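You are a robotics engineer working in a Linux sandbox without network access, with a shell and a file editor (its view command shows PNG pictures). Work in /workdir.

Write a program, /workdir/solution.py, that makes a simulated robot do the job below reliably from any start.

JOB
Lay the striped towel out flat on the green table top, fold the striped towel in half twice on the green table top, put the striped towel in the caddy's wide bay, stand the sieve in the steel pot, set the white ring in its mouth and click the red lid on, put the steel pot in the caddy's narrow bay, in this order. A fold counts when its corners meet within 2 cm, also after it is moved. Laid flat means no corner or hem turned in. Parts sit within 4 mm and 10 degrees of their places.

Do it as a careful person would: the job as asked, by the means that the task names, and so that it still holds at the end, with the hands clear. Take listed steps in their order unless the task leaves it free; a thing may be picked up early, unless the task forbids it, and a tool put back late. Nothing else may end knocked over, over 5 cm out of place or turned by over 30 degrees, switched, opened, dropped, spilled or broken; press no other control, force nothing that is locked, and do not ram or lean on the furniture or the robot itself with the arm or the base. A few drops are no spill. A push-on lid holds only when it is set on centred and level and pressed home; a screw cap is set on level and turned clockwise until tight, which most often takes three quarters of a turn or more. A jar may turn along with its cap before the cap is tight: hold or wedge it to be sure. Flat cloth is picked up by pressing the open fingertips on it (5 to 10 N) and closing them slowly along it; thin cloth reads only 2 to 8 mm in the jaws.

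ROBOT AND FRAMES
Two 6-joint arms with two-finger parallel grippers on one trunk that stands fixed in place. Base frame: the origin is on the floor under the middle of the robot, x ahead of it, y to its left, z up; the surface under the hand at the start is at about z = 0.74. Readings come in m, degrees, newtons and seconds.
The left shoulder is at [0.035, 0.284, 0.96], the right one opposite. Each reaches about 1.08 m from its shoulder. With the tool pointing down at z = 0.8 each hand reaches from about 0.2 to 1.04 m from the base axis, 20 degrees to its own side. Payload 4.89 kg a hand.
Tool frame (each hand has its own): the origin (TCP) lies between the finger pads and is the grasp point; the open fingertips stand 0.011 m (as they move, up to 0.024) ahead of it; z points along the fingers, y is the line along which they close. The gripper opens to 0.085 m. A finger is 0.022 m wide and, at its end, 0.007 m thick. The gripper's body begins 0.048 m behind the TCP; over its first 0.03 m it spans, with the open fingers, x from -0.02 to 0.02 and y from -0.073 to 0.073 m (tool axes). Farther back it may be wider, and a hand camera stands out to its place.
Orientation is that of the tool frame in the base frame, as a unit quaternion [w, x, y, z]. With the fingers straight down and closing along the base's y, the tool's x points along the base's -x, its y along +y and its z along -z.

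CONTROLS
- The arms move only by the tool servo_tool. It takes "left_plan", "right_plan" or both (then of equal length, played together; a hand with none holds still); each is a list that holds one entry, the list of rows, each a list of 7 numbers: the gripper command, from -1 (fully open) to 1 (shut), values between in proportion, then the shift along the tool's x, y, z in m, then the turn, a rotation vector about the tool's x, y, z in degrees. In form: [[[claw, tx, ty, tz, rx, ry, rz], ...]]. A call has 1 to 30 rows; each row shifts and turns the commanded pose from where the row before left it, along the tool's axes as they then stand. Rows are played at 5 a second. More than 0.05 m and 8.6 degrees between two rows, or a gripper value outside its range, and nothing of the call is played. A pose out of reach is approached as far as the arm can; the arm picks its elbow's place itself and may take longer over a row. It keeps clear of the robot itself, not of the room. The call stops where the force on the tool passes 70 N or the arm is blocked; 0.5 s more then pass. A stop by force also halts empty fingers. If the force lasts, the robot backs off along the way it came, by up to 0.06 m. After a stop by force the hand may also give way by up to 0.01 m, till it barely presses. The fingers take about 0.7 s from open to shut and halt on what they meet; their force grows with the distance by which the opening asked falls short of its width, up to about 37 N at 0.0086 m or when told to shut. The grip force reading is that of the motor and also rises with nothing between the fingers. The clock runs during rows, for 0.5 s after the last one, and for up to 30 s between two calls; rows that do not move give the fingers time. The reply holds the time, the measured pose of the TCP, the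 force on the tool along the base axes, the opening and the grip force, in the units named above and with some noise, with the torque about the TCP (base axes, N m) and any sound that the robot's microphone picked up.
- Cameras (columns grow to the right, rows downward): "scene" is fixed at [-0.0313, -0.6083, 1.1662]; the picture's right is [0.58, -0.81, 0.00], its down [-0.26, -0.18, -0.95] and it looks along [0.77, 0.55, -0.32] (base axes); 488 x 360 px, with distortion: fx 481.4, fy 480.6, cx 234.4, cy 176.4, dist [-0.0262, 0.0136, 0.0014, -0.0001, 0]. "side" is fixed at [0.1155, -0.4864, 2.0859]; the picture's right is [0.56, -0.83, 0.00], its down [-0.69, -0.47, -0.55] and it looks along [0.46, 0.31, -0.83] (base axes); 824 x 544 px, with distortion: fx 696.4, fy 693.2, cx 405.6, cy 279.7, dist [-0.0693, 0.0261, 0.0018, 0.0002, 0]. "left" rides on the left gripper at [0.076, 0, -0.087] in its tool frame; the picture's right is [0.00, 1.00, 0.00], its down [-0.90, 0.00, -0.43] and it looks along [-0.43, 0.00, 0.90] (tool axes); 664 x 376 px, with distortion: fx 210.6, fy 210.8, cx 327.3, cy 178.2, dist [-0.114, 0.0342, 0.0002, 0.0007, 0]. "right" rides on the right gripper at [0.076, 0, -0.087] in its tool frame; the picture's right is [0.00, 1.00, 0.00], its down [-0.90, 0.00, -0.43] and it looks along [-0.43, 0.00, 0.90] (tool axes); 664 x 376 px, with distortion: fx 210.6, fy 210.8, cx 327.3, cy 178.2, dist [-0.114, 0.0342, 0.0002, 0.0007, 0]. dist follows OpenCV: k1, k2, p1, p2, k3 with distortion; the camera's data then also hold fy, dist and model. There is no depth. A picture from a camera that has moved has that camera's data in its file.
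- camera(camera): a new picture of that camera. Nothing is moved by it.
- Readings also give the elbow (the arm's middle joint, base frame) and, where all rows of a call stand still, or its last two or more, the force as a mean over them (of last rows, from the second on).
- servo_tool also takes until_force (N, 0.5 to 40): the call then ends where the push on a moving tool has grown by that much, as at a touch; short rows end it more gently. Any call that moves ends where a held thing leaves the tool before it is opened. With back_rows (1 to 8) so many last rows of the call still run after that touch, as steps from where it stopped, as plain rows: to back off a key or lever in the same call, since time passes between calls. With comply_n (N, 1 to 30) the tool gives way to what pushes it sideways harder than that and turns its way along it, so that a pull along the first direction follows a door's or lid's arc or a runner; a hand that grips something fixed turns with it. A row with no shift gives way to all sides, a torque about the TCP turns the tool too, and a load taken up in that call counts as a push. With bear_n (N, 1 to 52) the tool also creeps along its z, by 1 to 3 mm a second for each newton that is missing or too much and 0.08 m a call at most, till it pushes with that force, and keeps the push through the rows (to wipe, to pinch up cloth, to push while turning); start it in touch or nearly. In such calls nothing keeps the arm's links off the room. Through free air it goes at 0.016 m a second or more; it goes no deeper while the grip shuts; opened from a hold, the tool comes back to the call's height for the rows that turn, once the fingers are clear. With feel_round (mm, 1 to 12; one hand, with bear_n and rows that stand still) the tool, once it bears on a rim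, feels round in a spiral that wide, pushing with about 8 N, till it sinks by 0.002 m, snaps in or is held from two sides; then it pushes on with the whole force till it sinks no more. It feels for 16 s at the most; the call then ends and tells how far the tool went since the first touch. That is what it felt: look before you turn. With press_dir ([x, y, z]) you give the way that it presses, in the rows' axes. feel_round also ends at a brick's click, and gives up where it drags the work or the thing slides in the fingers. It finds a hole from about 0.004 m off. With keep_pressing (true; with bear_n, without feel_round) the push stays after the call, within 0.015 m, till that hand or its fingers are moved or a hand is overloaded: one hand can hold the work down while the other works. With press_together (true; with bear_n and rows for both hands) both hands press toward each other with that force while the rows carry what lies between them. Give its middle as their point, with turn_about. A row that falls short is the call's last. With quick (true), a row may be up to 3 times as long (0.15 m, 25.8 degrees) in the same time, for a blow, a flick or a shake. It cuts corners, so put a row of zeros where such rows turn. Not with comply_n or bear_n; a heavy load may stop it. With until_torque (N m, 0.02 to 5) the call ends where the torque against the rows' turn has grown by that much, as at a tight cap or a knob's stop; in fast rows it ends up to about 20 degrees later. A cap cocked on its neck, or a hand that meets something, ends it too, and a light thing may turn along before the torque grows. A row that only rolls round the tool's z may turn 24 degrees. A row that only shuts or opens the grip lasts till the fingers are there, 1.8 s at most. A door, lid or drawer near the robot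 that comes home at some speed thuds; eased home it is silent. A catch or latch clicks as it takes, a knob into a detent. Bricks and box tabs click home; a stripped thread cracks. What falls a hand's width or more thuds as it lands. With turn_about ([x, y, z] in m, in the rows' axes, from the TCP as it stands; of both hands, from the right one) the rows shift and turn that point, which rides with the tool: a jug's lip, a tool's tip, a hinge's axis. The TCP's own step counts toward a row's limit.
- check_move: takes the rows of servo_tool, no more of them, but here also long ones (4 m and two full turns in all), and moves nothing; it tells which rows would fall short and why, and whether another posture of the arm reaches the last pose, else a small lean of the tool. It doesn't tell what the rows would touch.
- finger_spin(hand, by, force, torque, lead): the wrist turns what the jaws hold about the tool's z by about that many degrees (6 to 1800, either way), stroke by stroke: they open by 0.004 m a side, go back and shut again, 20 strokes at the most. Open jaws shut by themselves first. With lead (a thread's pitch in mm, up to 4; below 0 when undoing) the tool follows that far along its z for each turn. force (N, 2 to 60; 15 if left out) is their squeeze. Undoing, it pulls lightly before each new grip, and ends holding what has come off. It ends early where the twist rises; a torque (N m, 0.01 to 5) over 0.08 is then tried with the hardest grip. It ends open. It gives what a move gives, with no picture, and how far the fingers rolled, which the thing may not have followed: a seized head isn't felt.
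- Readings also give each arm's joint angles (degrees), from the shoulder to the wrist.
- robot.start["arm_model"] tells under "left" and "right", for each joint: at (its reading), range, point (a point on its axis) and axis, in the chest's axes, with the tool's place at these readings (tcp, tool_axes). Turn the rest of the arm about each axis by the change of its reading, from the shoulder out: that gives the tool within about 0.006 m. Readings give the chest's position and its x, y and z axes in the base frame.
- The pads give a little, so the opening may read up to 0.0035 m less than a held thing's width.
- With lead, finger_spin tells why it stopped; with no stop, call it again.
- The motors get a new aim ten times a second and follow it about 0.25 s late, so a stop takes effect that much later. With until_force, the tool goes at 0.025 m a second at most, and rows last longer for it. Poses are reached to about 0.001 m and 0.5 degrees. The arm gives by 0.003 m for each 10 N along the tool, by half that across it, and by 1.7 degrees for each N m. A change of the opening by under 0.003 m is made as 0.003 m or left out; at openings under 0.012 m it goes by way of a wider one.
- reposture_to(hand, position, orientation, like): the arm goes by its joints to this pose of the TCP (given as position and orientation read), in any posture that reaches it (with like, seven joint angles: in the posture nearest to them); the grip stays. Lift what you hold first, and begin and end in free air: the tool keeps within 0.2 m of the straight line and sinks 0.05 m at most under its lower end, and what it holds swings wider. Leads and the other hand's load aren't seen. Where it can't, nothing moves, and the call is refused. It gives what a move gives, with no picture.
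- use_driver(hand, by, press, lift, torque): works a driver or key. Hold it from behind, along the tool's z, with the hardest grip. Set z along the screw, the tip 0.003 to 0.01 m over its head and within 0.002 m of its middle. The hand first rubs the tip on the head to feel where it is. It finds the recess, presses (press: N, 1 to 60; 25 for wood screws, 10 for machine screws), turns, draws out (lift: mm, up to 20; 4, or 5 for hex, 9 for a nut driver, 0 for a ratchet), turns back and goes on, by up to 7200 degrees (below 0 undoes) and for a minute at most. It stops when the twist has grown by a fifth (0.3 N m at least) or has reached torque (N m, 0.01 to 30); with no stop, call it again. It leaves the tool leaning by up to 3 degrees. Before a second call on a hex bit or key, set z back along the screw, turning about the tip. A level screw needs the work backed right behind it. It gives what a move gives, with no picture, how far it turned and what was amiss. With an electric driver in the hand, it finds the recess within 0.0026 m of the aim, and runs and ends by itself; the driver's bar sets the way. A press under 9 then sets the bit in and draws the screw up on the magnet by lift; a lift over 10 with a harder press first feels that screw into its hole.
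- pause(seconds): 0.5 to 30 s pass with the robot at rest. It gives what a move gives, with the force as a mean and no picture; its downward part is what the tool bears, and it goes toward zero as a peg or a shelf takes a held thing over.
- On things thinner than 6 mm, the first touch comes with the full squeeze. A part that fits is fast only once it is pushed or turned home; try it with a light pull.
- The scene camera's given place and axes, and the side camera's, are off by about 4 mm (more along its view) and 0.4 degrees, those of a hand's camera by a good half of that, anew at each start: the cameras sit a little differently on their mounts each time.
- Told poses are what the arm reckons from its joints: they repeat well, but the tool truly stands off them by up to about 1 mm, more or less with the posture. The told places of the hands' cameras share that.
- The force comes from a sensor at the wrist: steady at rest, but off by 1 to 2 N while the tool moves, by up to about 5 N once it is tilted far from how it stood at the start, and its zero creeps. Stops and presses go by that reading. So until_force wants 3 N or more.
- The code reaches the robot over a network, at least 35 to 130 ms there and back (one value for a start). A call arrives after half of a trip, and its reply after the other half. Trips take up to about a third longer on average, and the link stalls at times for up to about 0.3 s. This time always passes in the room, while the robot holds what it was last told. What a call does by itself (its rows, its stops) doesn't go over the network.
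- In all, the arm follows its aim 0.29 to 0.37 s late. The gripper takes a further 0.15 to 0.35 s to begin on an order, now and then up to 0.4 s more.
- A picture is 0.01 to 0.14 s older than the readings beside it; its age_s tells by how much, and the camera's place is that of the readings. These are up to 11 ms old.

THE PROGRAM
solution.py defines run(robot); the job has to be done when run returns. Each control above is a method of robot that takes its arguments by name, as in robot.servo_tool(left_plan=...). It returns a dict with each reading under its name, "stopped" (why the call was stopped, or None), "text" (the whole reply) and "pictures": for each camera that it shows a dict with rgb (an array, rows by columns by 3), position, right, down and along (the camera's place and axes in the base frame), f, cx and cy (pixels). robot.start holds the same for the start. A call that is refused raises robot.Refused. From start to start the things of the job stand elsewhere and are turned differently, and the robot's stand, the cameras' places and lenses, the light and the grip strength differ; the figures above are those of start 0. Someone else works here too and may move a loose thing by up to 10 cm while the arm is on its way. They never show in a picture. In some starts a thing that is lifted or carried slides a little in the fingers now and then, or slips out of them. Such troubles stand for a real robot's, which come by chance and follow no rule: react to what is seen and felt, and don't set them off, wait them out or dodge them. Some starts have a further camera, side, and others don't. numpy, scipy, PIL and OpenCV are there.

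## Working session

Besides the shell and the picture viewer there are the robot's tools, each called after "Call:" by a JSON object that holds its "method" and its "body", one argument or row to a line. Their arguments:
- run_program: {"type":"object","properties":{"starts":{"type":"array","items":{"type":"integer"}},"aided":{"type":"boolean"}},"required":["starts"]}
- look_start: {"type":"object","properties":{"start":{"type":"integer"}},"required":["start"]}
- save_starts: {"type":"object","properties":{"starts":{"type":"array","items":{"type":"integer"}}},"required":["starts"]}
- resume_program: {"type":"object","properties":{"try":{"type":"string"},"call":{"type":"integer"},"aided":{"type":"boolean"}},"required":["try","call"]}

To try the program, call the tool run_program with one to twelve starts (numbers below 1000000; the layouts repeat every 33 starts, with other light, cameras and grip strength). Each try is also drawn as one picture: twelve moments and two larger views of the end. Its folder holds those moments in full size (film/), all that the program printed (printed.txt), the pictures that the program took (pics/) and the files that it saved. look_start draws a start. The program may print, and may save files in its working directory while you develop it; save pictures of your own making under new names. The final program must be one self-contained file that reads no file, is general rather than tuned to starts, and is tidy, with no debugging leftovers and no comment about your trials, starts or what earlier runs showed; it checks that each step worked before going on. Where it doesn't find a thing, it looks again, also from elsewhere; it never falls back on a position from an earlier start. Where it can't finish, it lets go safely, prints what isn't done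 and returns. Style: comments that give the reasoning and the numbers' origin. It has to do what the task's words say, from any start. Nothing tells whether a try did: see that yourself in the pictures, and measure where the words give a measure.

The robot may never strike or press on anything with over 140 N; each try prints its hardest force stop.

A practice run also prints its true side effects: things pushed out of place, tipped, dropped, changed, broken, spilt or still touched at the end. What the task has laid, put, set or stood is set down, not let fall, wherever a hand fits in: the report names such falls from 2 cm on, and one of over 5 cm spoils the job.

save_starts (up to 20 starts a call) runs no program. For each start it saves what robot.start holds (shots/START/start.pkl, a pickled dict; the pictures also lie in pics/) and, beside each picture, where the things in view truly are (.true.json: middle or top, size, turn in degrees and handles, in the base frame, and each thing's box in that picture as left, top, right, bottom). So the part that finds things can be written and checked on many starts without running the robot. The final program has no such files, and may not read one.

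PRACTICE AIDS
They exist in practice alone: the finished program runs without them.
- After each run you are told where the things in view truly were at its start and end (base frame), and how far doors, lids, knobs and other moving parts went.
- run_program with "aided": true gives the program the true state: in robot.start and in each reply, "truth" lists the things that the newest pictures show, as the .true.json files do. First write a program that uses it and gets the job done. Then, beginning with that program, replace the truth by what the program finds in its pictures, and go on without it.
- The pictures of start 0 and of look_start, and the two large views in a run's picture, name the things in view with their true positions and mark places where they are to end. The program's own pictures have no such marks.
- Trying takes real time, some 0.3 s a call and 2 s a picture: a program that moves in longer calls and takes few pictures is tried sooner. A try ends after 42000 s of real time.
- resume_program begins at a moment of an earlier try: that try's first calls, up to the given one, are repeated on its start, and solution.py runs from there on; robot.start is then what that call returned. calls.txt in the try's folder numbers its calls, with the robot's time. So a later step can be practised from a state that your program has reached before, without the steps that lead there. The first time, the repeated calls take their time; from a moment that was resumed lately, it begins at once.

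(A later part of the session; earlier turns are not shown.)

Call:
{"method": "run_program", "body": {
  "starts": [16,22,264,267,268,271,273,275,277,282,283,285],
  "aided": true
}}

```text
start 16: the program ran to its end; ended at 600 s after 332 calls; force stops 0; side effects: none; picture: runs/027_start16/film.png
truly, at the start (base frame, m): striped towel middle [0.852, 0.172, 0.762], its own corners [[0.741, 0.129, 0.749], [0.813, 0.181, 0.741], [0.977, 0.252, 0.741], [0.858, 0.241, 0.741]], 20% lying open; green table top top [0.875, 0.15, 0.74], turned -90.0 degrees; caddy's wide bay top [0.905, -0.213, 0.745], turned -90.0 degrees; steel pot middle [0.709, -0.12, 0.768], turned 140.0 degrees; brass sieve middle [0.723, -0.205, 0.764], turned 48.0 degrees; splash ring middle [0.659, -0.348, 0.747], turned 145.0 degrees; washer lid middle [0.644, -0.24, 0.75], turned -13.0 degrees; caddy's narrow bay top [0.905, -0.34, 0.745], turned -90.0 degrees
truly, at the end (base frame, m): striped towel middle [0.902, -0.202, 0.749], its own corners [[0.802, -0.138, 0.746], [0.803, -0.139, 0.748], [0.8, -0.138, 0.755], [0.806, -0.135, 0.754]], 27% lying open; green table top top [0.875, 0.15, 0.74], turned -90.0 degrees; caddy's wide bay top [0.905, -0.213, 0.745], turned -90.0 degrees; steel pot middle [0.902, -0.341, 0.773], turned 138.0 degrees; brass sieve middle [0.903, -0.342, 0.773], turned 48.0 degrees; splash ring middle [0.902, -0.341, 0.802], turned 148.0 degrees; washer lid middle [0.902, -0.341, 0.802], turned -12.0 degrees; caddy's narrow bay top [0.905, -0.34, 0.745], turned -90.0 degrees; folded yellow t-shirt middle [0.808, 0.548, 0.77], turned -89.0 degrees; folded yellow t-shirt middle [0.803, 0.552, 0.75], turned -91.0 degrees; wooden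 caddy middle [0.905, -0.25, 0.756], turned -90.0 degrees
The job is done.

start 22: the program ran to its end; ended at 335 s after 206 calls; force stops 0; side effects: none; picture: runs/027_start22/film.png
truly, at the start (base frame, m): striped towel middle [0.962, 0.22, 0.76], its own corners [[0.849, 0.17, 0.755], [0.915, 0.236, 0.741], [1.085, 0.286, 0.741], [0.989, 0.128, 0.741]], 22% lying open; green table top top [0.925, 0.15, 0.74], turned -90.0 degrees; caddy's wide bay top [0.955, -0.213, 0.745], turned -90.0 degrees; steel pot middle [0.704, -0.271, 0.768], turned 83.0 degrees; brass sieve middle [0.769, -0.15, 0.764], turned -84.0 degrees; splash ring middle [0.776, -0.273, 0.747], turned 178.0 degrees; washer lid middle [0.762, -0.373, 0.75], turned 129.0 degrees; caddy's narrow bay top [0.955, -0.34, 0.745], turned -90.0 degrees
truly, at the end (base frame, m): striped towel middle [0.956, -0.212, 0.749], its own corners [[0.859, -0.148, 0.748], [0.862, -0.148, 0.746], [0.855, -0.145, 0.756], [0.855, -0.151, 0.754]], 26% lying open; green table top top [0.925, 0.15, 0.74], turned -90.0 degrees; caddy's wide bay top [0.955, -0.212, 0.745], turned -90.0 degrees; steel pot middle [0.952, -0.341, 0.773], turned 87.0 degrees; brass sieve middle [0.952, -0.341, 0.773], turned -82.0 degrees; splash ring middle [0.953, -0.341, 0.802], turned -177.0 degrees; washer lid middle [0.952, -0.341, 0.802], turned 129.0 degrees; caddy's narrow bay top [0.955, -0.34, 0.745], turned -90.0 degrees; door lever middle [0.539, 0.772, 1.021], turned to -0.0 degrees (shut 0.0, open 40.0); folded yellow t-shirt middle [0.858, 0.548, 0.77], turned -89.0 degrees; folded yellow t-shirt middle [0.853, 0.552, 0.75], turned -91.0 degrees; wooden caddy middle [0.955, -0.25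, 0.756], turned -90.0 degrees
truly, parts that move: door lever turns from 0 (shut) to 40 (open) degrees: -0 at the start, -0 to -0 on the way, -0 at the end
The job is done.

start 264: the program ran to its end; ended at 365 s after 229 calls; force stops 0; side effects: none; picture: runs/027_start264/film.png
truly, at the start (base frame, m): striped towel middle [0.906, 0.158, 0.758], its own corners [[0.771, 0.143, 0.773], [0.868, 0.166, 0.741], [1.013, 0.236, 0.741], [0.919, 0.059, 0.741]], 25% lying open; green table top top [0.875, 0.15, 0.74], turned -90.0 degrees; caddy's wide bay top [0.905, -0.213, 0.745], turned -90.0 degrees; steel pot middle [0.669, -0.248, 0.768], turned -95.0 degrees; brass sieve middle [0.625, -0.123, 0.764], turned 88.0 degrees; splash ring middle [0.701, -0.12, 0.747], turned -79.0 degrees; washer lid middle [0.679, -0.325, 0.75], turned 166.0 degrees; caddy's narrow bay top [0.905, -0.34, 0.745], turned -90.0 degrees
truly, at the end (base frame, m): striped towel middle [0.908, -0.211, 0.749], its own corners [[0.809, -0.149, 0.763], [0.806, -0.156, 0.75], [0.805, -0.151, 0.747], [0.805, -0.154, 0.746]], 26% lying open; green table top top [0.875, 0.15, 0.74], turned -90.0 degrees; caddy's wide bay top [0.905, -0.213, 0.745], turned -90.0 degrees; steel pot middle [0.906, -0.341, 0.773], turned -94.0 degrees; brass sieve middle [0.905, -0.34, 0.773], turned 87.0 degrees; splash ring middle [0.905, -0.341, 0.802], turned -77.0 degrees; washer lid middle [0.906, -0.341, 0.802], turned 165.0 degrees; caddy's narrow bay top [0.905, -0.34, 0.745], turned -90.0 degrees; folded yellow t-shirt middle [0.808, 0.548, 0.77], turned -89.0 degrees; folded yellow t-shirt middle [0.803, 0.552, 0.75], turned -91.0 degrees; door lever middle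 [0.489, 0.772, 1.021], turned to -0.0 degrees (shut 0.0, open 40.0); wooden caddy middle [0.905, -0.25, 0.756], turned -90.0 degrees
truly, parts that move: door lever turns from 0 (shut) to 40 (open) degrees: -0 at the start, -0 to -0 on the way, -0 at the end
The job is done.

start 267: the program ran to its end; ended at 365 s after 217 calls; force stops 0; side effects: none; picture: runs/027_start267/film.png
truly, at the start (base frame, m): striped towel middle [0.922, 0.25, 0.762], its own corners [[0.818, 0.205, 0.743], [0.882, 0.26, 0.741], [1.029, 0.329, 0.741], [0.976, 0.196, 0.754]], 18% lying open; green table top top [0.875, 0.2, 0.74], turned -90.0 degrees; caddy's wide bay top [0.905, -0.163, 0.745], turned -90.0 degrees; steel pot middle [0.665, -0.089, 0.768], turned -34.0 degrees; brass sieve middle [0.704, -0.196, 0.764], turned 93.0 degrees; splash ring middle [0.638, -0.174, 0.747], turned -165.0 degrees; washer lid middle [0.699, -0.269, 0.75], turned -118.0 degrees; caddy's narrow bay top [0.905, -0.29, 0.745], turned -90.0 degrees
truly, at the end (base frame, m): striped towel middle [0.901, -0.16, 0.749], its own corners [[0.8, -0.097, 0.747], [0.801, -0.098, 0.75], [0.8, -0.094, 0.752], [0.806, -0.095, 0.753]], 26% lying open; green table top top [0.875, 0.2, 0.74], turned -90.0 degrees; caddy's wide bay top [0.905, -0.163, 0.745], turned -90.0 degrees; steel pot middle [0.902, -0.291, 0.773], turned -34.0 degrees; brass sieve middle [0.902, -0.291, 0.773], turned 94.0 degrees; splash ring middle [0.902, -0.291, 0.802], turned -165.0 degrees; washer lid middle [0.902, -0.291, 0.802], turned -118.0 degrees; caddy's narrow bay top [0.905, -0.29, 0.745], turned -90.0 degrees; folded yellow t-shirt middle [0.808, 0.598, 0.77], turned -89.0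 degrees; folded yellow t-shirt middle [0.803, 0.602, 0.75], turned -91.0 degrees; wooden caddy middle [0.905, -0.2, 0.756], turned -90.0 degrees; door lever middle [0.489, 0.822, 1.021], turned to -0.0 degrees (shut 0.0, open 40.0)
truly, parts that move: door lever turns from 0 (shut) to 40 (open) degrees: -0 at the start, -0 to -0 on the way, -0 at the end
The job is done.

start 268: the program ran to its end; ended at 487 s after 272 calls; force stops 0; side effects: none; picture: runs/027_start268/film.png
truly, at the start (base frame, m): striped towel middle [0.892, 0.228, 0.76], its own corners [[0.766, 0.186, 0.748], [0.842, 0.235, 0.741], [1.011, 0.299, 0.741], [0.933, 0.164, 0.741]], 21% lying open; green table top top [0.875, 0.15, 0.74], turned -90.0 degrees; caddy's wide bay top [0.905, -0.213, 0.745], turned -90.0 degrees; steel pot middle [0.723, -0.13, 0.768], turned 51.0 degrees; brass sieve middle [0.716, -0.205, 0.764], turned -179.0 degrees; splash ring middle [0.649, -0.286, 0.747], turned 60.0 degrees; washer lid middle [0.674, -0.37, 0.75], turned 114.0 degrees; caddy's narrow bay top [0.905, -0.34, 0.745], turned -90.0 degrees; wooden caddy middle [0.905, -0.25, 0.756], turned -90.0 degrees
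truly, at the end (base frame, m): striped towel middle [0.91, -0.202, 0.749], its own corners [[0.808, -0.14, 0.75], [0.811, -0.141, 0.746], [0.81, -0.136, 0.753], [0.809, -0.137, 0.751]], 27% lying open; green table top top [0.875, 0.15, 0.74], turned -90.0 degrees; caddy's wide bay top [0.905, -0.213, 0.745], turned -90.0 degrees; steel pot middle [0.905, -0.34, 0.773], turned 44.0 degrees; brass sieve middle [0.906, -0.339, 0.773], turned 178.0 degrees; splash ring middle [0.905, -0.34, 0.802], turned 56.0 degrees; washer lid middle [0.905, -0.34, 0.802], turned 114.0 degrees; caddy's narrow bay top [0.905, -0.34, 0.745], turned -90.0 degrees; folded yellow t-shirt middle [0.808, 0.548, 0.77], turned -89.0 degrees; folded yellow t-shirt middle [0.803, 0.552, 0.75], turned -91.0 degrees; door lever middle [0.489, 0.772, 1.021], turned to -0.0 degrees (shut 0.0, open 40.0); wooden caddy middle [0.905, -0.25, 0.756], turned -90.0 degrees
truly, parts that move: door lever turns from 0 (shut) to 40 (open) degrees: -0 at the start, -0 to -0 on the way, -0 at the end
The job is done.

start 271: the program ran to its end; ended at 359 s after 211 calls; force stops 0; side effects: none; picture: runs/027_start271/film.png
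truly, at the start (base frame, m): striped towel middle [0.93, 0.218, 0.756], its own corners [[0.816, 0.162, 0.754], [0.882, 0.215, 0.741], [1.046, 0.29, 0.741], [0.957, 0.33, 0.741]], 24% lying open; green table top top [0.875, 0.15, 0.74], turned -90.0 degrees; caddy's wide bay top [0.905, -0.213, 0.745], turned -90.0 degrees; steel pot middle [0.707, -0.172, 0.768], turned 125.0 degrees; brass sieve middle [0.643, -0.319, 0.764], turned 91.0 degrees; splash ring middle [0.643, -0.246, 0.747], turned -3.0 degrees; washer lid middle [0.718, -0.353, 0.75], turned 49.0 degrees; caddy's narrow bay top [0.905, -0.34, 0.745], turned -90.0 degrees
truly, at the end (base frame, m): striped towel middle [0.9, -0.205, 0.748], its own corners [[0.798, -0.144, 0.748], [0.8, -0.142, 0.749], [0.796, -0.146, 0.746], [0.796, -0.146, 0.748]], 26% lying open; green table top top [0.875, 0.15, 0.74], turned -90.0 degrees; caddy's wide bay top [0.905, -0.212, 0.745], turned -90.0 degrees; steel pot middle [0.906, -0.335, 0.773], turned 127.0 degrees; brass sieve middle [0.907, -0.336, 0.773], turned 95.0 degrees; splash ring middle [0.906, -0.335, 0.802], turned -5.0 degrees; washer lid middle [0.906, -0.335, 0.802], turned 51.0 degrees; caddy's narrow bay top [0.905, -0.34, 0.745], turned -90.0 degrees; folded yellow t-shirt middle [0.808, 0.548, 0.77], turned -89.0 degrees; folded yellow t-shirt middle [0.803, 0.552, 0.75], turned -91.0 degrees; door lever middle [0.489, 0.772, 1.021], turned to -0.0 degrees (shut 0.0, open 40.0); wooden caddy middle [0.905, -0.25, 0.756], turned -90.0 degrees
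truly, parts that move: door lever turns from 0 (shut) to 40 (open) degrees: -0 at the start, -0 to -0 on the way, -0 at the end
The job is done.

start 273: the program ran to its end; ended at 336 s after 201 calls; force stops 0; side effects: none; picture: runs/027_start273/film.png
truly, at the start (base frame, m): striped towel middle [0.844, 0.194, 0.759], its own corners [[0.736, 0.158, 0.744], [0.811, 0.186, 0.741], [0.948, 0.293, 0.741], [0.812, 0.222, 0.785]], 21% lying open; green table top top [0.875, 0.15, 0.74], turned -90.0 degrees; caddy's wide bay top [0.905, -0.213, 0.745], turned -90.0 degrees; steel pot middle [0.721, -0.194, 0.768], turned -176.0 degrees; brass sieve middle [0.656, -0.149, 0.764], turned -72.0 degrees; splash ring middle [0.718, -0.276, 0.747], turned -150.0 degrees; washer lid middle [0.722, -0.362, 0.75], turned 164.0 degrees; caddy's narrow bay top [0.905, -0.34, 0.745], turned -90.0 degrees; wooden caddy middle [0.905, -0.25, 0.756], turned -90.0 degrees
truly, at the end (base frame, m): striped towel middle [0.902, -0.207, 0.749], its own corners [[0.8, -0.147, 0.752], [0.806, -0.143, 0.751], [0.797, -0.147, 0.748], [0.799, -0.145, 0.749]], 26% lying open; green table top top [0.875, 0.15, 0.74], turned -90.0 degrees; caddy's wide bay top [0.905, -0.213, 0.745], turned -90.0 degrees; steel pot middle [0.903, -0.342, 0.773], turned -176.0 degrees; brass sieve middle [0.904, -0.343, 0.773], turned -72.0 degrees; splash ring middle [0.903, -0.343, 0.802], turned -151.0 degrees; washer lid middle [0.903, -0.342, 0.802], turned 165.0 degrees; caddy's narrow bay top [0.905, -0.34, 0.745], turned -90.0 degrees; folded yellow t-shirt middle [0.808, 0.548, 0.77], turned -89.0 degrees; folded yellow t-shirt middle [0.803, 0.552, 0.75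], turned -91.0 degrees; wooden caddy middle [0.905, -0.25, 0.756], turned -90.0 degrees
truly, parts that move: door lever turns from 0 (shut) to 40 (open) degrees: -0 at the start, -0 to -0 on the way, -0 at the end
The job is done.

start 275: the program ran to its end; ended at 345 s after 205 calls; force stops 0; side effects: none; picture: runs/027_start275/film.png
truly, at the start (base frame, m): striped towel middle [0.842, 0.189, 0.759], its own corners [[0.715, 0.16, 0.764], [0.803, 0.201, 0.741], [0.952, 0.267, 0.741], [0.846, 0.093, 0.741]], 24% lying open; green table top top [0.875, 0.15, 0.74], turned -90.0 degrees; caddy's wide bay top [0.905, -0.213, 0.745], turned -90.0 degrees; steel pot middle [0.651, -0.274, 0.768], turned 73.0 degrees; brass sieve middle [0.703, -0.155, 0.764], turned -22.0 degrees; splash ring middle [0.73, -0.26, 0.747], turned 178.0 degrees; washer lid middle [0.704, -0.36, 0.75], turned 174.0 degrees; caddy's narrow bay top [0.905, -0.34, 0.745], turned -90.0 degrees; wooden caddy middle [0.905, -0.25, 0.756], turned -90.0 degrees
truly, at the end (base frame, m): striped towel middle [0.898, -0.208, 0.748], its own corners [[0.799, -0.145, 0.754], [0.802, -0.146, 0.752], [0.792, -0.147, 0.748], [0.794, -0.148, 0.746]], 26% lying open; green table top top [0.875, 0.15, 0.74], turned -90.0 degrees; caddy's wide bay top [0.905, -0.213, 0.745], turned -90.0 degrees; steel pot middle [0.905, -0.342, 0.773], turned 78.0 degrees; brass sieve middle [0.904, -0.342, 0.773], turned -17.0 degrees; splash ring middle [0.904, -0.341, 0.802], turned -177.0 degrees; washer lid middle [0.905, -0.342, 0.802], turned 174.0 degrees; caddy's narrow bay top [0.905, -0.34, 0.745], turned -90.0 degrees; folded yellow t-shirt middle [0.808, 0.548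, 0.77], turned -89.0 degrees; folded yellow t-shirt middle [0.803, 0.552, 0.75], turned -91.0 degrees; wooden caddy middle [0.905, -0.25, 0.756], turned -90.0 degrees
truly, parts that move: door lever turns from 0 (shut) to 40 (open) degrees: -0 at the start, -0 to -0 on the way, -0 at the end
The job is done.

start 277: the program ran to its end; ended at 805 s after 390 calls; force stops 0; side effects: none; picture: runs/027_start277/film.png
truly, at the start (base frame, m): striped towel middle [0.903, 0.219, 0.758], its own corners [[0.786, 0.174, 0.768], [0.857, 0.221, 0.741], [1.005, 0.266, 0.748], [0.89, 0.315, 0.741]], 24% lying open; green table top top [0.875, 0.15, 0.74], turned -90.0 degrees; caddy's wide bay top [0.905, -0.213, 0.745], turned -90.0 degrees; steel pot middle [0.733, -0.17, 0.768], turned 85.0 degrees; brass sieve middle [0.722, -0.25, 0.764], turned -172.0 degrees; splash ring middle [0.646, -0.184, 0.747], turned -39.0 degrees; washer lid middle [0.682, -0.362, 0.75], turned -2.0 degrees; caddy's narrow bay top [0.905, -0.34, 0.745], turned -90.0 degrees; wooden caddy middle [0.905, -0.25, 0.756], turned -90.0 degrees
truly, at the end (base frame, m): striped towel middle [0.722, 0.149, 0.741], its own corners [[0.858, -0.058, 0.741], [0.587, -0.046, 0.744], [0.587, 0.36, 0.742], [0.856, 0.349, 0.754]], 99% lying open; green table top top [0.875, 0.15, 0.74], turned -90.0 degrees; caddy's wide bay top [0.905, -0.213, 0.745], turned -90.0 degrees; steel pot middle [0.733, -0.17, 0.768], turned 85.0 degrees; brass sieve middle [0.722, -0.25, 0.764], turned -172.0 degrees; splash ring middle [0.646, -0.184, 0.747], turned -39.0 degrees; washer lid middle [0.682, -0.362, 0.75], turned -2.0 degrees; caddy's narrow bay top [0.905, -0.34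, 0.745], turned -90.0 degrees; folded yellow t-shirt middle [0.808, 0.548, 0.77], turned -89.0 degrees; folded yellow t-shirt middle [0.803, 0.552, 0.75], turned -91.0 degrees; door lever middle [0.489, 0.772, 1.021], turned to -0.0 degrees (shut 0.0, open 40.0); wooden caddy middle [0.905, -0.25, 0.756], turned -90.0 degrees
truly, parts that move: door lever turns from 0 (shut) to 40 (open) degrees: -0 at the start, -0 to -0 on the way, -0 at the end
Stopped, as dev time limit. Not done: folding the towel and putting it in the wide bay; putting the pot together; putting the pot in the narrow bay

start 282: the program ran to its end; ended at 437 s after 253 calls; force stops 0; side effects: none; picture: runs/027_start282/film.png
truly, at the start (base frame, m): striped towel middle [0.898, 0.148, 0.761], its own corners [[0.793, 0.101, 0.756], [0.859, 0.155, 0.741], [0.994, 0.243, 0.741], [0.903, 0.234, 0.741]], 21% lying open; green table top top [0.925, 0.15, 0.74], turned -90.0 degrees; caddy's wide bay top [0.955, -0.213, 0.745], turned -90.0 degrees; steel pot middle [0.766, -0.176, 0.768], turned -94.0 degrees; brass sieve middle [0.723, -0.299, 0.764], turned -86.0 degrees; splash ring middle [0.698, -0.17, 0.747], turned 175.0 degrees; washer lid middle [0.721, -0.372, 0.75], turned -142.0 degrees; caddy's narrow bay top [0.955, -0.34, 0.745], turned -90.0 degrees
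truly, at the end (base frame, m): striped towel middle [0.955, -0.209, 0.749], its own corners [[0.859, -0.144, 0.762], [0.85, -0.166, 0.752], [0.853, -0.144, 0.754], [0.852, -0.143, 0.747]], 26% lying open; green table top top [0.925, 0.15, 0.74], turned -90.0 degrees; caddy's wide bay top [0.955, -0.213, 0.745], turned -90.0 degrees; steel pot middle [0.952, -0.338, 0.773], turned -92.0 degrees; brass sieve middle [0.951, -0.339, 0.773], turned -83.0 degrees; splash ring middle [0.952, -0.337, 0.802], turned 173.0 degrees; washer lid middle [0.952, -0.338, 0.802], turned -139.0 degrees; caddy's narrow bay top [0.955, -0.34, 0.745], turned -90.0 degrees; door lever middle [0.539, 0.772, 1.021], turned to -0.0 degrees (shut 0.0, open 40.0); folded yellow t-shirt middle [0.858, 0.548, 0.77], turned -89.0 degrees; folded yellow t-shirt middle [0.853, 0.552, 0.75], turned -91.0 degrees; wooden caddy middle [0.955, -0.25, 0.756], turned -90.0 degrees
truly, parts that move: door lever turns from 0 (shut) to 40 (open) degrees: -0 at the start, -0 to -0 on the way, -0 at the end
The job is done.

start 283: the program ran to its end; ended at 318 s after 204 calls; force stops 0; side effects: none; picture: runs/027_start283/film.png
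truly, at the start (base frame, m): striped towel middle [0.912, 0.129, 0.76], its own corners [[0.805, 0.078, 0.76], [0.864, 0.156, 0.741], [1.026, 0.213, 0.741], [0.962, 0.033, 0.741]], 23% lying open; caddy's wide bay top [0.955, -0.213, 0.745], turned -90.0 degrees; steel pot middle [0.73, -0.153, 0.768], turned 56.0 degrees; brass sieve middle [0.706, -0.264, 0.764], turned -107.0 degrees; splash ring middle [0.771, -0.26, 0.747], turned 179.0 degrees; washer lid middle [0.735, -0.356, 0.75], turned -16.0 degrees; caddy's narrow bay top [0.955, -0.34, 0.745], turned -90.0 degrees; wooden caddy middle [0.955, -0.25, 0.756], turned -90.0 degrees
truly, at the end (base frame, m): striped towel middle [0.956, -0.21, 0.748], its own corners [[0.853, -0.149, 0.746], [0.853, -0.15, 0.748], [0.853, -0.148, 0.749], [0.867, -0.147, 0.764]], 26% lying open; green table top top [0.925, 0.15, 0.74], turned -90.0 degrees; caddy's wide bay top [0.955, -0.213, 0.745], turned -90.0 degrees; steel pot middle [0.954, -0.343, 0.773], turned 54.0 degrees; brass sieve middle [0.954, -0.343, 0.773], turned -108.0 degrees; splash ring middle [0.954, -0.342, 0.802], turned 177.0 degrees; washer lid middle [0.954, -0.343, 0.802], turned -16.0 degrees; caddy's narrow bay top [0.955, -0.34, 0.745], turned -90.0 degrees; door lever middle [0.539, 0.772, 1.021], turned to -0.0 degrees (shut 0.0, open 40.0); folded yellow t-shirt middle [0.858, 0.548, 0.77], turned -89.0 degrees; folded yellow t-shirt middle [0.853, 0.552, 0.75], turned -91.0 degrees; wooden caddy middle [0.955, -0.25, 0.756], turned -90.0 degrees
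truly, parts that move: door lever turns from 0 (shut) to 40 (open) degrees: -0 at the start, -0 to -0 on the way, -0 at the end
The job is done.

start 285: the program ran to its end; ended at 404 s after 233 calls; force stops 0; side effects: none; picture: runs/027_start285/film.png
truly, at the start (base frame, m): striped towel middle [0.858, 0.152, 0.761], its own corners [[0.752, 0.105, 0.766], [0.814, 0.167, 0.741], [0.984, 0.227, 0.741], [0.87, 0.057, 0.741]], 22% lying open; green table top top [0.875, 0.15, 0.74], turned -90.0 degrees; caddy's wide bay top [0.905, -0.213, 0.745], turned -90.0 degrees; steel pot middle [0.723, -0.163, 0.768], turned 32.0 degrees; brass sieve middle [0.649, -0.128, 0.764], turned -122.0 degrees; splash ring middle [0.668, -0.247, 0.747], turned 4.0 degrees; washer lid middle [0.719, -0.361, 0.75], turned -111.0 degrees; caddy's narrow bay top [0.905, -0.34, 0.745], turned -90.0 degrees; folded yellow t-shirt middle [0.808, 0.548, 0.77], turned -89.0 degrees; folded yellow t-shirt middle [0.803, 0.552, 0.75], turned -91.0 degrees
truly, at the end (base frame, m): striped towel middle [0.901, -0.203, 0.749], its own corners [[0.802, -0.139, 0.753], [0.8, -0.139, 0.75], [0.799, -0.141, 0.748], [0.798, -0.143, 0.746]], 27% lying open; green table top top [0.875, 0.15, 0.74], turned -90.0 degrees; caddy's wide bay top [0.905, -0.213, 0.745], turned -90.0 degrees; steel pot middle [0.902, -0.341, 0.773], turned 36.0 degrees; brass sieve middle [0.903, -0.34, 0.773], turned -120.0 degrees; splash ring middle [0.902, -0.341, 0.802], turned 4.0 degrees; washer lid middle [0.902, -0.341, 0.802], turned -111.0 degrees; caddy's narrow bay top [0.905, -0.34, 0.745], turned -90.0 degrees; folded yellow t-shirt middle [0.808, 0.548, 0.77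], turned -89.0 degrees; folded yellow t-shirt middle [0.803, 0.552, 0.75], turned -91.0 degrees; door lever middle [0.489, 0.772, 1.021], turned to -0.0 degrees (shut 0.0, open 40.0); wooden caddy middle [0.905, -0.25, 0.756], turned -90.0 degrees
truly, parts that move: door lever turns from 0 (shut) to 40 (open) degrees: -0 at the start, -0 to -0 on the way, -0 at the end
The job is done.
```

```bash
cd /workdir; python3 dev/story.py 027 | cut -c1-330; python3 dev/offs2.py 027 | cut -c1-170; grep -h 'camera keys' runs/027_start16/log.txt
```

```text
16 H BLOCK p BLOCK p BLOCK f e 
     FLAT[57]@123 e F1[82][4, 3] T e FOLD2[108](22) H BLOCK H p BLOCK f e 
     FLAT[169]@338 e F1[194][4, 3] T e FOLD2[220](9) TURNED2[226](9) e STOWED[247](9)True BLOCK BLOCK BLOCK BLOCK BLOCK DONE@597
22 H BLOCK p f e 
     FLAT[50]@103 e F1[75][2, 7] T e FOLD2[99](13) TURNED2[105](14) e STOWED[126](13)True BLOCK BLOCK BLOCK BLOCK DONE@333
264 H p BLOCK f e 
     FLAT[50]@101 e e F1[97][8, 5] T e FOLD2[121](19) TURNED2[127](20) e STOWED[148](18)True BLOCK BLOCK BLOCK BLOCK DONE@362
267 H BLOCK H p f e 
     FLAT[62]@141 e F1[87][10, 4] T e FOLD2[113](9) TURNED2[119](9) e STOWED[142](9)True BLOCK BLOCK BLOCK BLOCK DONE@362
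268 H BLOCK p BLOCK p slip H BLOCK p f e f e 
     FLAT[104]@215 e F1[129][4, 4] T e FOLD2[153](8) TURNED2[159](7) e STOWED[180](9)True BLOCK BLOCK BLOCK BLOCK DONE@484
271 H p BLOCK f e 
     FLAT[46]@95 e F1[71][3, 4] T e FOLD2[95](8) TURNED2[101](7) e STOWED[122](6)True BLOCK BLOCK BLOCK BLOCK DONE@356
273 H p BLOCK f e 
     FLAT[46]@99 e F1[71][2, 5] T e FOLD2[95](7) TURNED2[101](8) e STOWED[122](10)True BLOCK BLOCK BLOCK BLOCK DONE@334
275 H p BLOCK f e 
     FLAT[48]@94 e F1[73][5, 6] T e FOLD2[99](17) TURNED2[105](12) e STOWED[126](11)True BLOCK BLOCK BLOCK BLOCK DONE@342
277 H H p BLOCK f e 
     FLAT[65]@130 e F1[90][1, 10] H p p f e p H p p f e 
     FLAT[198]@400 e F1[223][7, 8] T e FOLD2[247](12) H BLOCK p p slip H BLOCK H BLOCK p BLOCK p BLOCK H p BLOCK p f e TROUBLE dev time limit@802
282 H BLOCK H BLOCK H p BLOCK p BLOCK f e 
     FLAT[89]@198 e F1[114][25, 8] T e FOLD2[142](24) TURNED2[148](24) e STOWED[169](26)True BLOCK BLOCK BLOCK BLOCK BLOCK DONE@435
283 H BLOCK p f e 
     FLAT[48]@100 e F1[73][4, 7] T e FOLD2[101](22) TURNED2[107](22) e STOWED[128](23)True BLOCK BLOCK BLOCK BLOCK DONE@315
285 H BLOCK H H p BLOCK f e 
     FLAT[78]@170 e F1[103][3, 5] T e FOLD2[127](8) TURNED2[133](8) e STOWED[154](9)True BLOCK BLOCK BLOCK BLOCK DONE@401
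16.0 
   FLAT[58] z [1, 1, 1, 1] sides [272, 415, 277, 406] 1 [.2746, .2802, .408, .4181] .0068 .0032
   F1[83] L [-2, 2, 2] R [-1, 1, 4] zb [1, 1] 1 [.1393, .1427, .4197, .4219] .0062 .0031
   FOLD2[109] [[1, 2, 2], [-4, 13, 4], [-2, -1, 21]] z0 1 max 22  2 [.1394, .1429, .2108, .2179] .0042 .0074
16.1 
   FLAT[170] z [1, 1, 10, 1] sides [277, 412, 272, 411] 1 [.2773, .281, .4131, .4165] .007 .003
   F1[195] L [0, -3, 2] R [-2, -2, 2] zb [1, 1] 1 [.14, .14, .4194, .4225] .0063 .001
   FOLD2[221] [[-3, 0, 2], [0, 1, 8], [-3, -3, 8]] z0 1 max 9  2 [.1402, .1432, .2085, .2118] .0045 .0068
   TURNED2[227] [[-4, 0, 2], [0, 1, 8], [-4, -2, 8]] z0 1 max 9  
   STOWED[248] [[-1, 1, 2], [2, 0, 9], [-4, -3, 8]] z0 6 max 9 True 4 [.1333, .1362, .1995, .2027] .0045 .0049
22.0 
   FLAT[51] z [2, 1, 9, 1] sides [276, 417, 275, 408] 1 [.278, .278, .4118, .4156] .0054 .003
   F1[76] L [-1, 1, 1] R [-6, 2, 2] zb [1, 1] 1 [.1393, .1394, .4167, .4214] .005 .0009
   FOLD2[100] [[1, 1, 1], [8, 6, 8], [9, -1, 10]] z0 1 max 13  2 [.1388, .1398, .2082, .2107] .0033 .0047
   TURNED2[106] [[1, 0, 1], [9, 4, 8], [9, -2, 10]] z0 1 max 14  
   STOWED[127] [[3, 0, 2], [7, 3, 8], [7, -3, 10]] z0 6 max 13 True 4 [.1354, .1387, .2077, .2107] .0046 .0029
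264.0 
   FLAT[51] z [3, 5, 10, 2] sides [272, 414, 274, 412] 1 [.2735, .2769, .413, .4193] .0049 .0011
   F1[98] L [3, -2, 3] R [-5, -1, 6] zb [1, 1] 1 [.138, .1387, .4168, .4228] .0045 .0013
   FOLD2[122] [[-1, -3, 1], [-1, 7, 3], [-1, -4, 18]] z0 1 max 19  2 [.1391, .1402, .2096, .2117] .0028 .0038
   TURNED2[128] [[-1, -2, 1], [0, 8, 3], [-2, -3, 19]] z0 1 max 20  
   STOWED[149] [[0, -3, 1], [-1, 2, 4], [-4, -5, 17]] z0 6 max 18 True 4 [.1366, .141, .2068, .2088] .0039 .0045
267.0 
   FLAT[63] z [6, 1, 4, 5] sides [273, 414, 274, 410] 1 [.2754, .2789, .4124, .4193] .0068 .0029
   F1[88] L [-3, -6, 8] R [0, -3, 2] zb [4, 1] 1 [.1386, .1405, .4143, .4226] .0057 .0011
   FOLD2[114] [[-5, 0, 3], [-3, -3, 5], [-6, -2, 7]] z0 2 max 9  2 [.1386, .1402, .2061, .2098] .0045 .005
   TURNED2[120] [[-5, 1, 3], [-3, -2, 5], [-6, -1, 7]] z0 2 max 9  
   STOWED[143] [[-1, 1, 3], [0, -3, 5], [-6, -2, 6]] z0 7 max 9 True 4 [.134, .134, .2014, .2042] .0022 .005
268.0 
   FLAT[105] z [6, 1, 1, 4] sides [273, 417, 276, 411] 1 [.2794, .2828, .4194, .4236] .0061 .005
   F1[130] L [-1, 2, 3] R [2, 3, 2] zb [3, 3] 1 [.139, .1429, .422, .4252] .0051 .0066
   FOLD2[154] [[2, 1, 4], [1, -2, 5], [2, -2, 7]] z0 1 max 8  2 [.1419, .1433, .2112, .213] .0051 .0047
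   TURNED2[160] [[2, 1, 4], [1, -2, 5], [2, -1, 7]] z0 1 max 7  
   STOWED[181] [[3, -1, 4], [2, -4, 5], [1, -5, 7]] z0 6 max 9 True 4 [.1344, .1391, .2014, .2069] .0035 .0029
271.0 
   FLAT[47] z [2, 1, 1, 8] sides [276, 415, 274, 409] 1 [.28, .28, .4118, .4189] .0066 .003
   F1[72] L [1, -3, 2] R [1, 2, 2] zb [2, 3] 1 [.1398, .1435, .4146, .4204] .0061 .0013
   FOLD2[96] [[-3, -1, 2], [-4, -2, 3], [-5, -4, 4]] z0 1 max 8  2 [.1398, .1407, .2065, .2094] .0053 .006
   TURNED2[102] [[-2, 0, 2], [-4, -1, 3], [-5, -2, 4]] z0 1 max 7  
   STOWED[123] [[0, 0, 2], [-2, -2, 2], [-4, -4, 3]] z0 6 max 6 True 4 [.1331, .1364, .2022, .2026] .0037 .0046
273.0 
   FLAT[47] z [5, 1, 8, 4] sides [272, 411, 272, 406] 1 [.2728, .2789, .4076, .4153] .0071 .0027
   F1[72] L [1, -3, 4] R [-2, -1, 1] zb [4, 3] 1 [.137, .1412, .4114, .4209] .0069 .0027
   FOLD2[96] [[-3, -2, 0], [-2, 0, 3], [-6, -3, 3]] z0 3 max 7  2 [.139, .1401, .2013, .2096] .0051 .0052
   TURNED2[102] [[-3, -2, 0], [-3, 0, 3], [-7, -3, 3]] z0 3 max 8  
   STOWED[123] [[-2, -2, 1], [-3, 0, 4], [-9, -4, 3]] z0 8 max 10 True 4 [.1333, .1385, .2036, .2044] .0051 .0069
275.0 
   FLAT[49] z [2, 6, 9, 3] sides [274, 414, 274, 412] 1 [.2759, .2763, .415, .4153] .0038 .0023
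   F1[74] L [4, -4, 1] R [-2, 4, 1] zb [1, 3] 1 [.1384, .1399, .4136, .4207] .005 .0025
   FOLD2[100] [[-3, -5, 2], [-13, -3, 10], [-6, -4, 10]] z0 2 max 17  2 [.1392, .1399, .2059, .2072] .004 .0043
   TURNED2[106] [[-4, -3, 2], [-10, -1, 7], [-5, -3, 7]] z0 2 max 12  
   STOWED[127] [[2, -1, 2], [-8, -2, 6], [-5, -3, 8]] z0 6 max 11 True 4 [.1366, .1388, .2041, .2044] .0069 .0066
277.0 
   FLAT[66] z [9, 2, 3, 2] sides [273, 415, 276, 410] 1 [.2793, .2803, .4145, .4215] .0073 .0033
   F1[91] L [7, -7, 1] R [0, 0, 1] zb [1, 2] 1 [.1393, .1431, .4149, .4276] .0085 .001
277.1 
   FLAT[199] z [1, 1, 5, 1] sides [274, 417, 274, 411] 1 [.28, .28, .4179, .42] .0041 .003
   F1[224] L [1, -4, 7] R [0, -4, 6] zb [1, 1] 1 [.1406, .1412, .4241, .4241] .0055 .003
   FOLD2[248] [[-3, -2, 2], [3, -2, 7], [-5, -4, 10]] z0 1 max 12  2 [.1424, .1435, .2073, .2155] .0109 .0044
282.0 
   FLAT[90] z [1, 1, 7, 3] sides [275, 414, 273, 406] 1 [.276, .2762, .4033, .4136] .0063 .0024
   F1[115] L [-3, 1, 7] R [-25, -2, 2] zb [1, 1] 1 [.1365, .1402, .4023, .4192] .0074 .0031
   FOLD2[143] [[-2, 2, 5], [-2, 23, 3], [-1, 0, 10]] z0 2 max 24  2 [.1347, .1426, .2013, .211] .0065 .0048
   TURNED2[149] [[-1, 2, 5], [3, 23, 3], [-1, 1, 11]] z0 2 max 24  
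   STOWED[170] [[-1, 1, 7], [2, 23, 5], [-7, 1, 15]] z0 7 max 26 True 4 [.1345, .1386, .2005, .2047] .0098 .0084
283.0 
   FLAT[49] z [3, 1, 1, 1] sides [274, 413, 268, 400] 1 [.278, .278, .4121, .4168] .0064 -.001
   F1[74] L [-2, -3, 2] R [1, 1, 7] zb [3, 1] 1 [.1404, .1404, .4171, .4227] .0055 .0029
   FOLD2[102] [[-3, 1, 2], [-1, -3, 3], [-13, -3, 18]] z0 1 max 22  2 [.1405, .1419, .2069, .2108] .005 .005
   TURNED2[108] [[-3, 2, 2], [-2, -2, 3], [-13, 0, 18]] z0 1 max 22  
   STOWED[129] [[0, 1, 2], [0, -1, 3], [-14, -2, 18]] z0 6 max 23 True 4 [.1373, .1403, .2061, .2087] .007 .005
285.0 
   FLAT[79] z [3, 1, 1, 4] sides [272, 418, 275, 411] 1 [.2732, .2772, .414, .4151] .0044 .0009
   F1[104] L [1, -1, 5] R [0, 0, 3] zb [1, 1] 1 [.1344, .1418, .4133, .4162] .005 .001
   FOLD2[128] [[-1, -1, 3], [-2, -3, 4], [-4, -4, 6]] z0 1 max 8  2 [.1406, .1407, .2033, .21] .0049 .0055
   TURNED2[134] [[-2, -1, 3], [-3, -3, 4], [-4, -3, 6]] z0 1 max 8  
   STOWED[155] [[-1, -2, 2], [-2, -4, 4], [-4, -4, 7]] z0 6 max 9 True 4 [.1335, .1394, .2018, .2021] .0046 .003
camera keys ['stopped', 'text', 'taken', 'truth', 'pictures']
```

```bash
cd /workdir; ls; wc -l src/*.py solution.py
```

```text
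dev
pics
runs
shots
solution.py
src
start0
   154 src/a_geom.py
   109 src/b_move.py
   354 src/c_see.py
   729 src/d_towel.py
   134 src/e_parts_see.py
   273 src/f_parts.py
    24 src/y_main.py
    78 src/z_debug.py
  1865 solution.py
  3720 total
```

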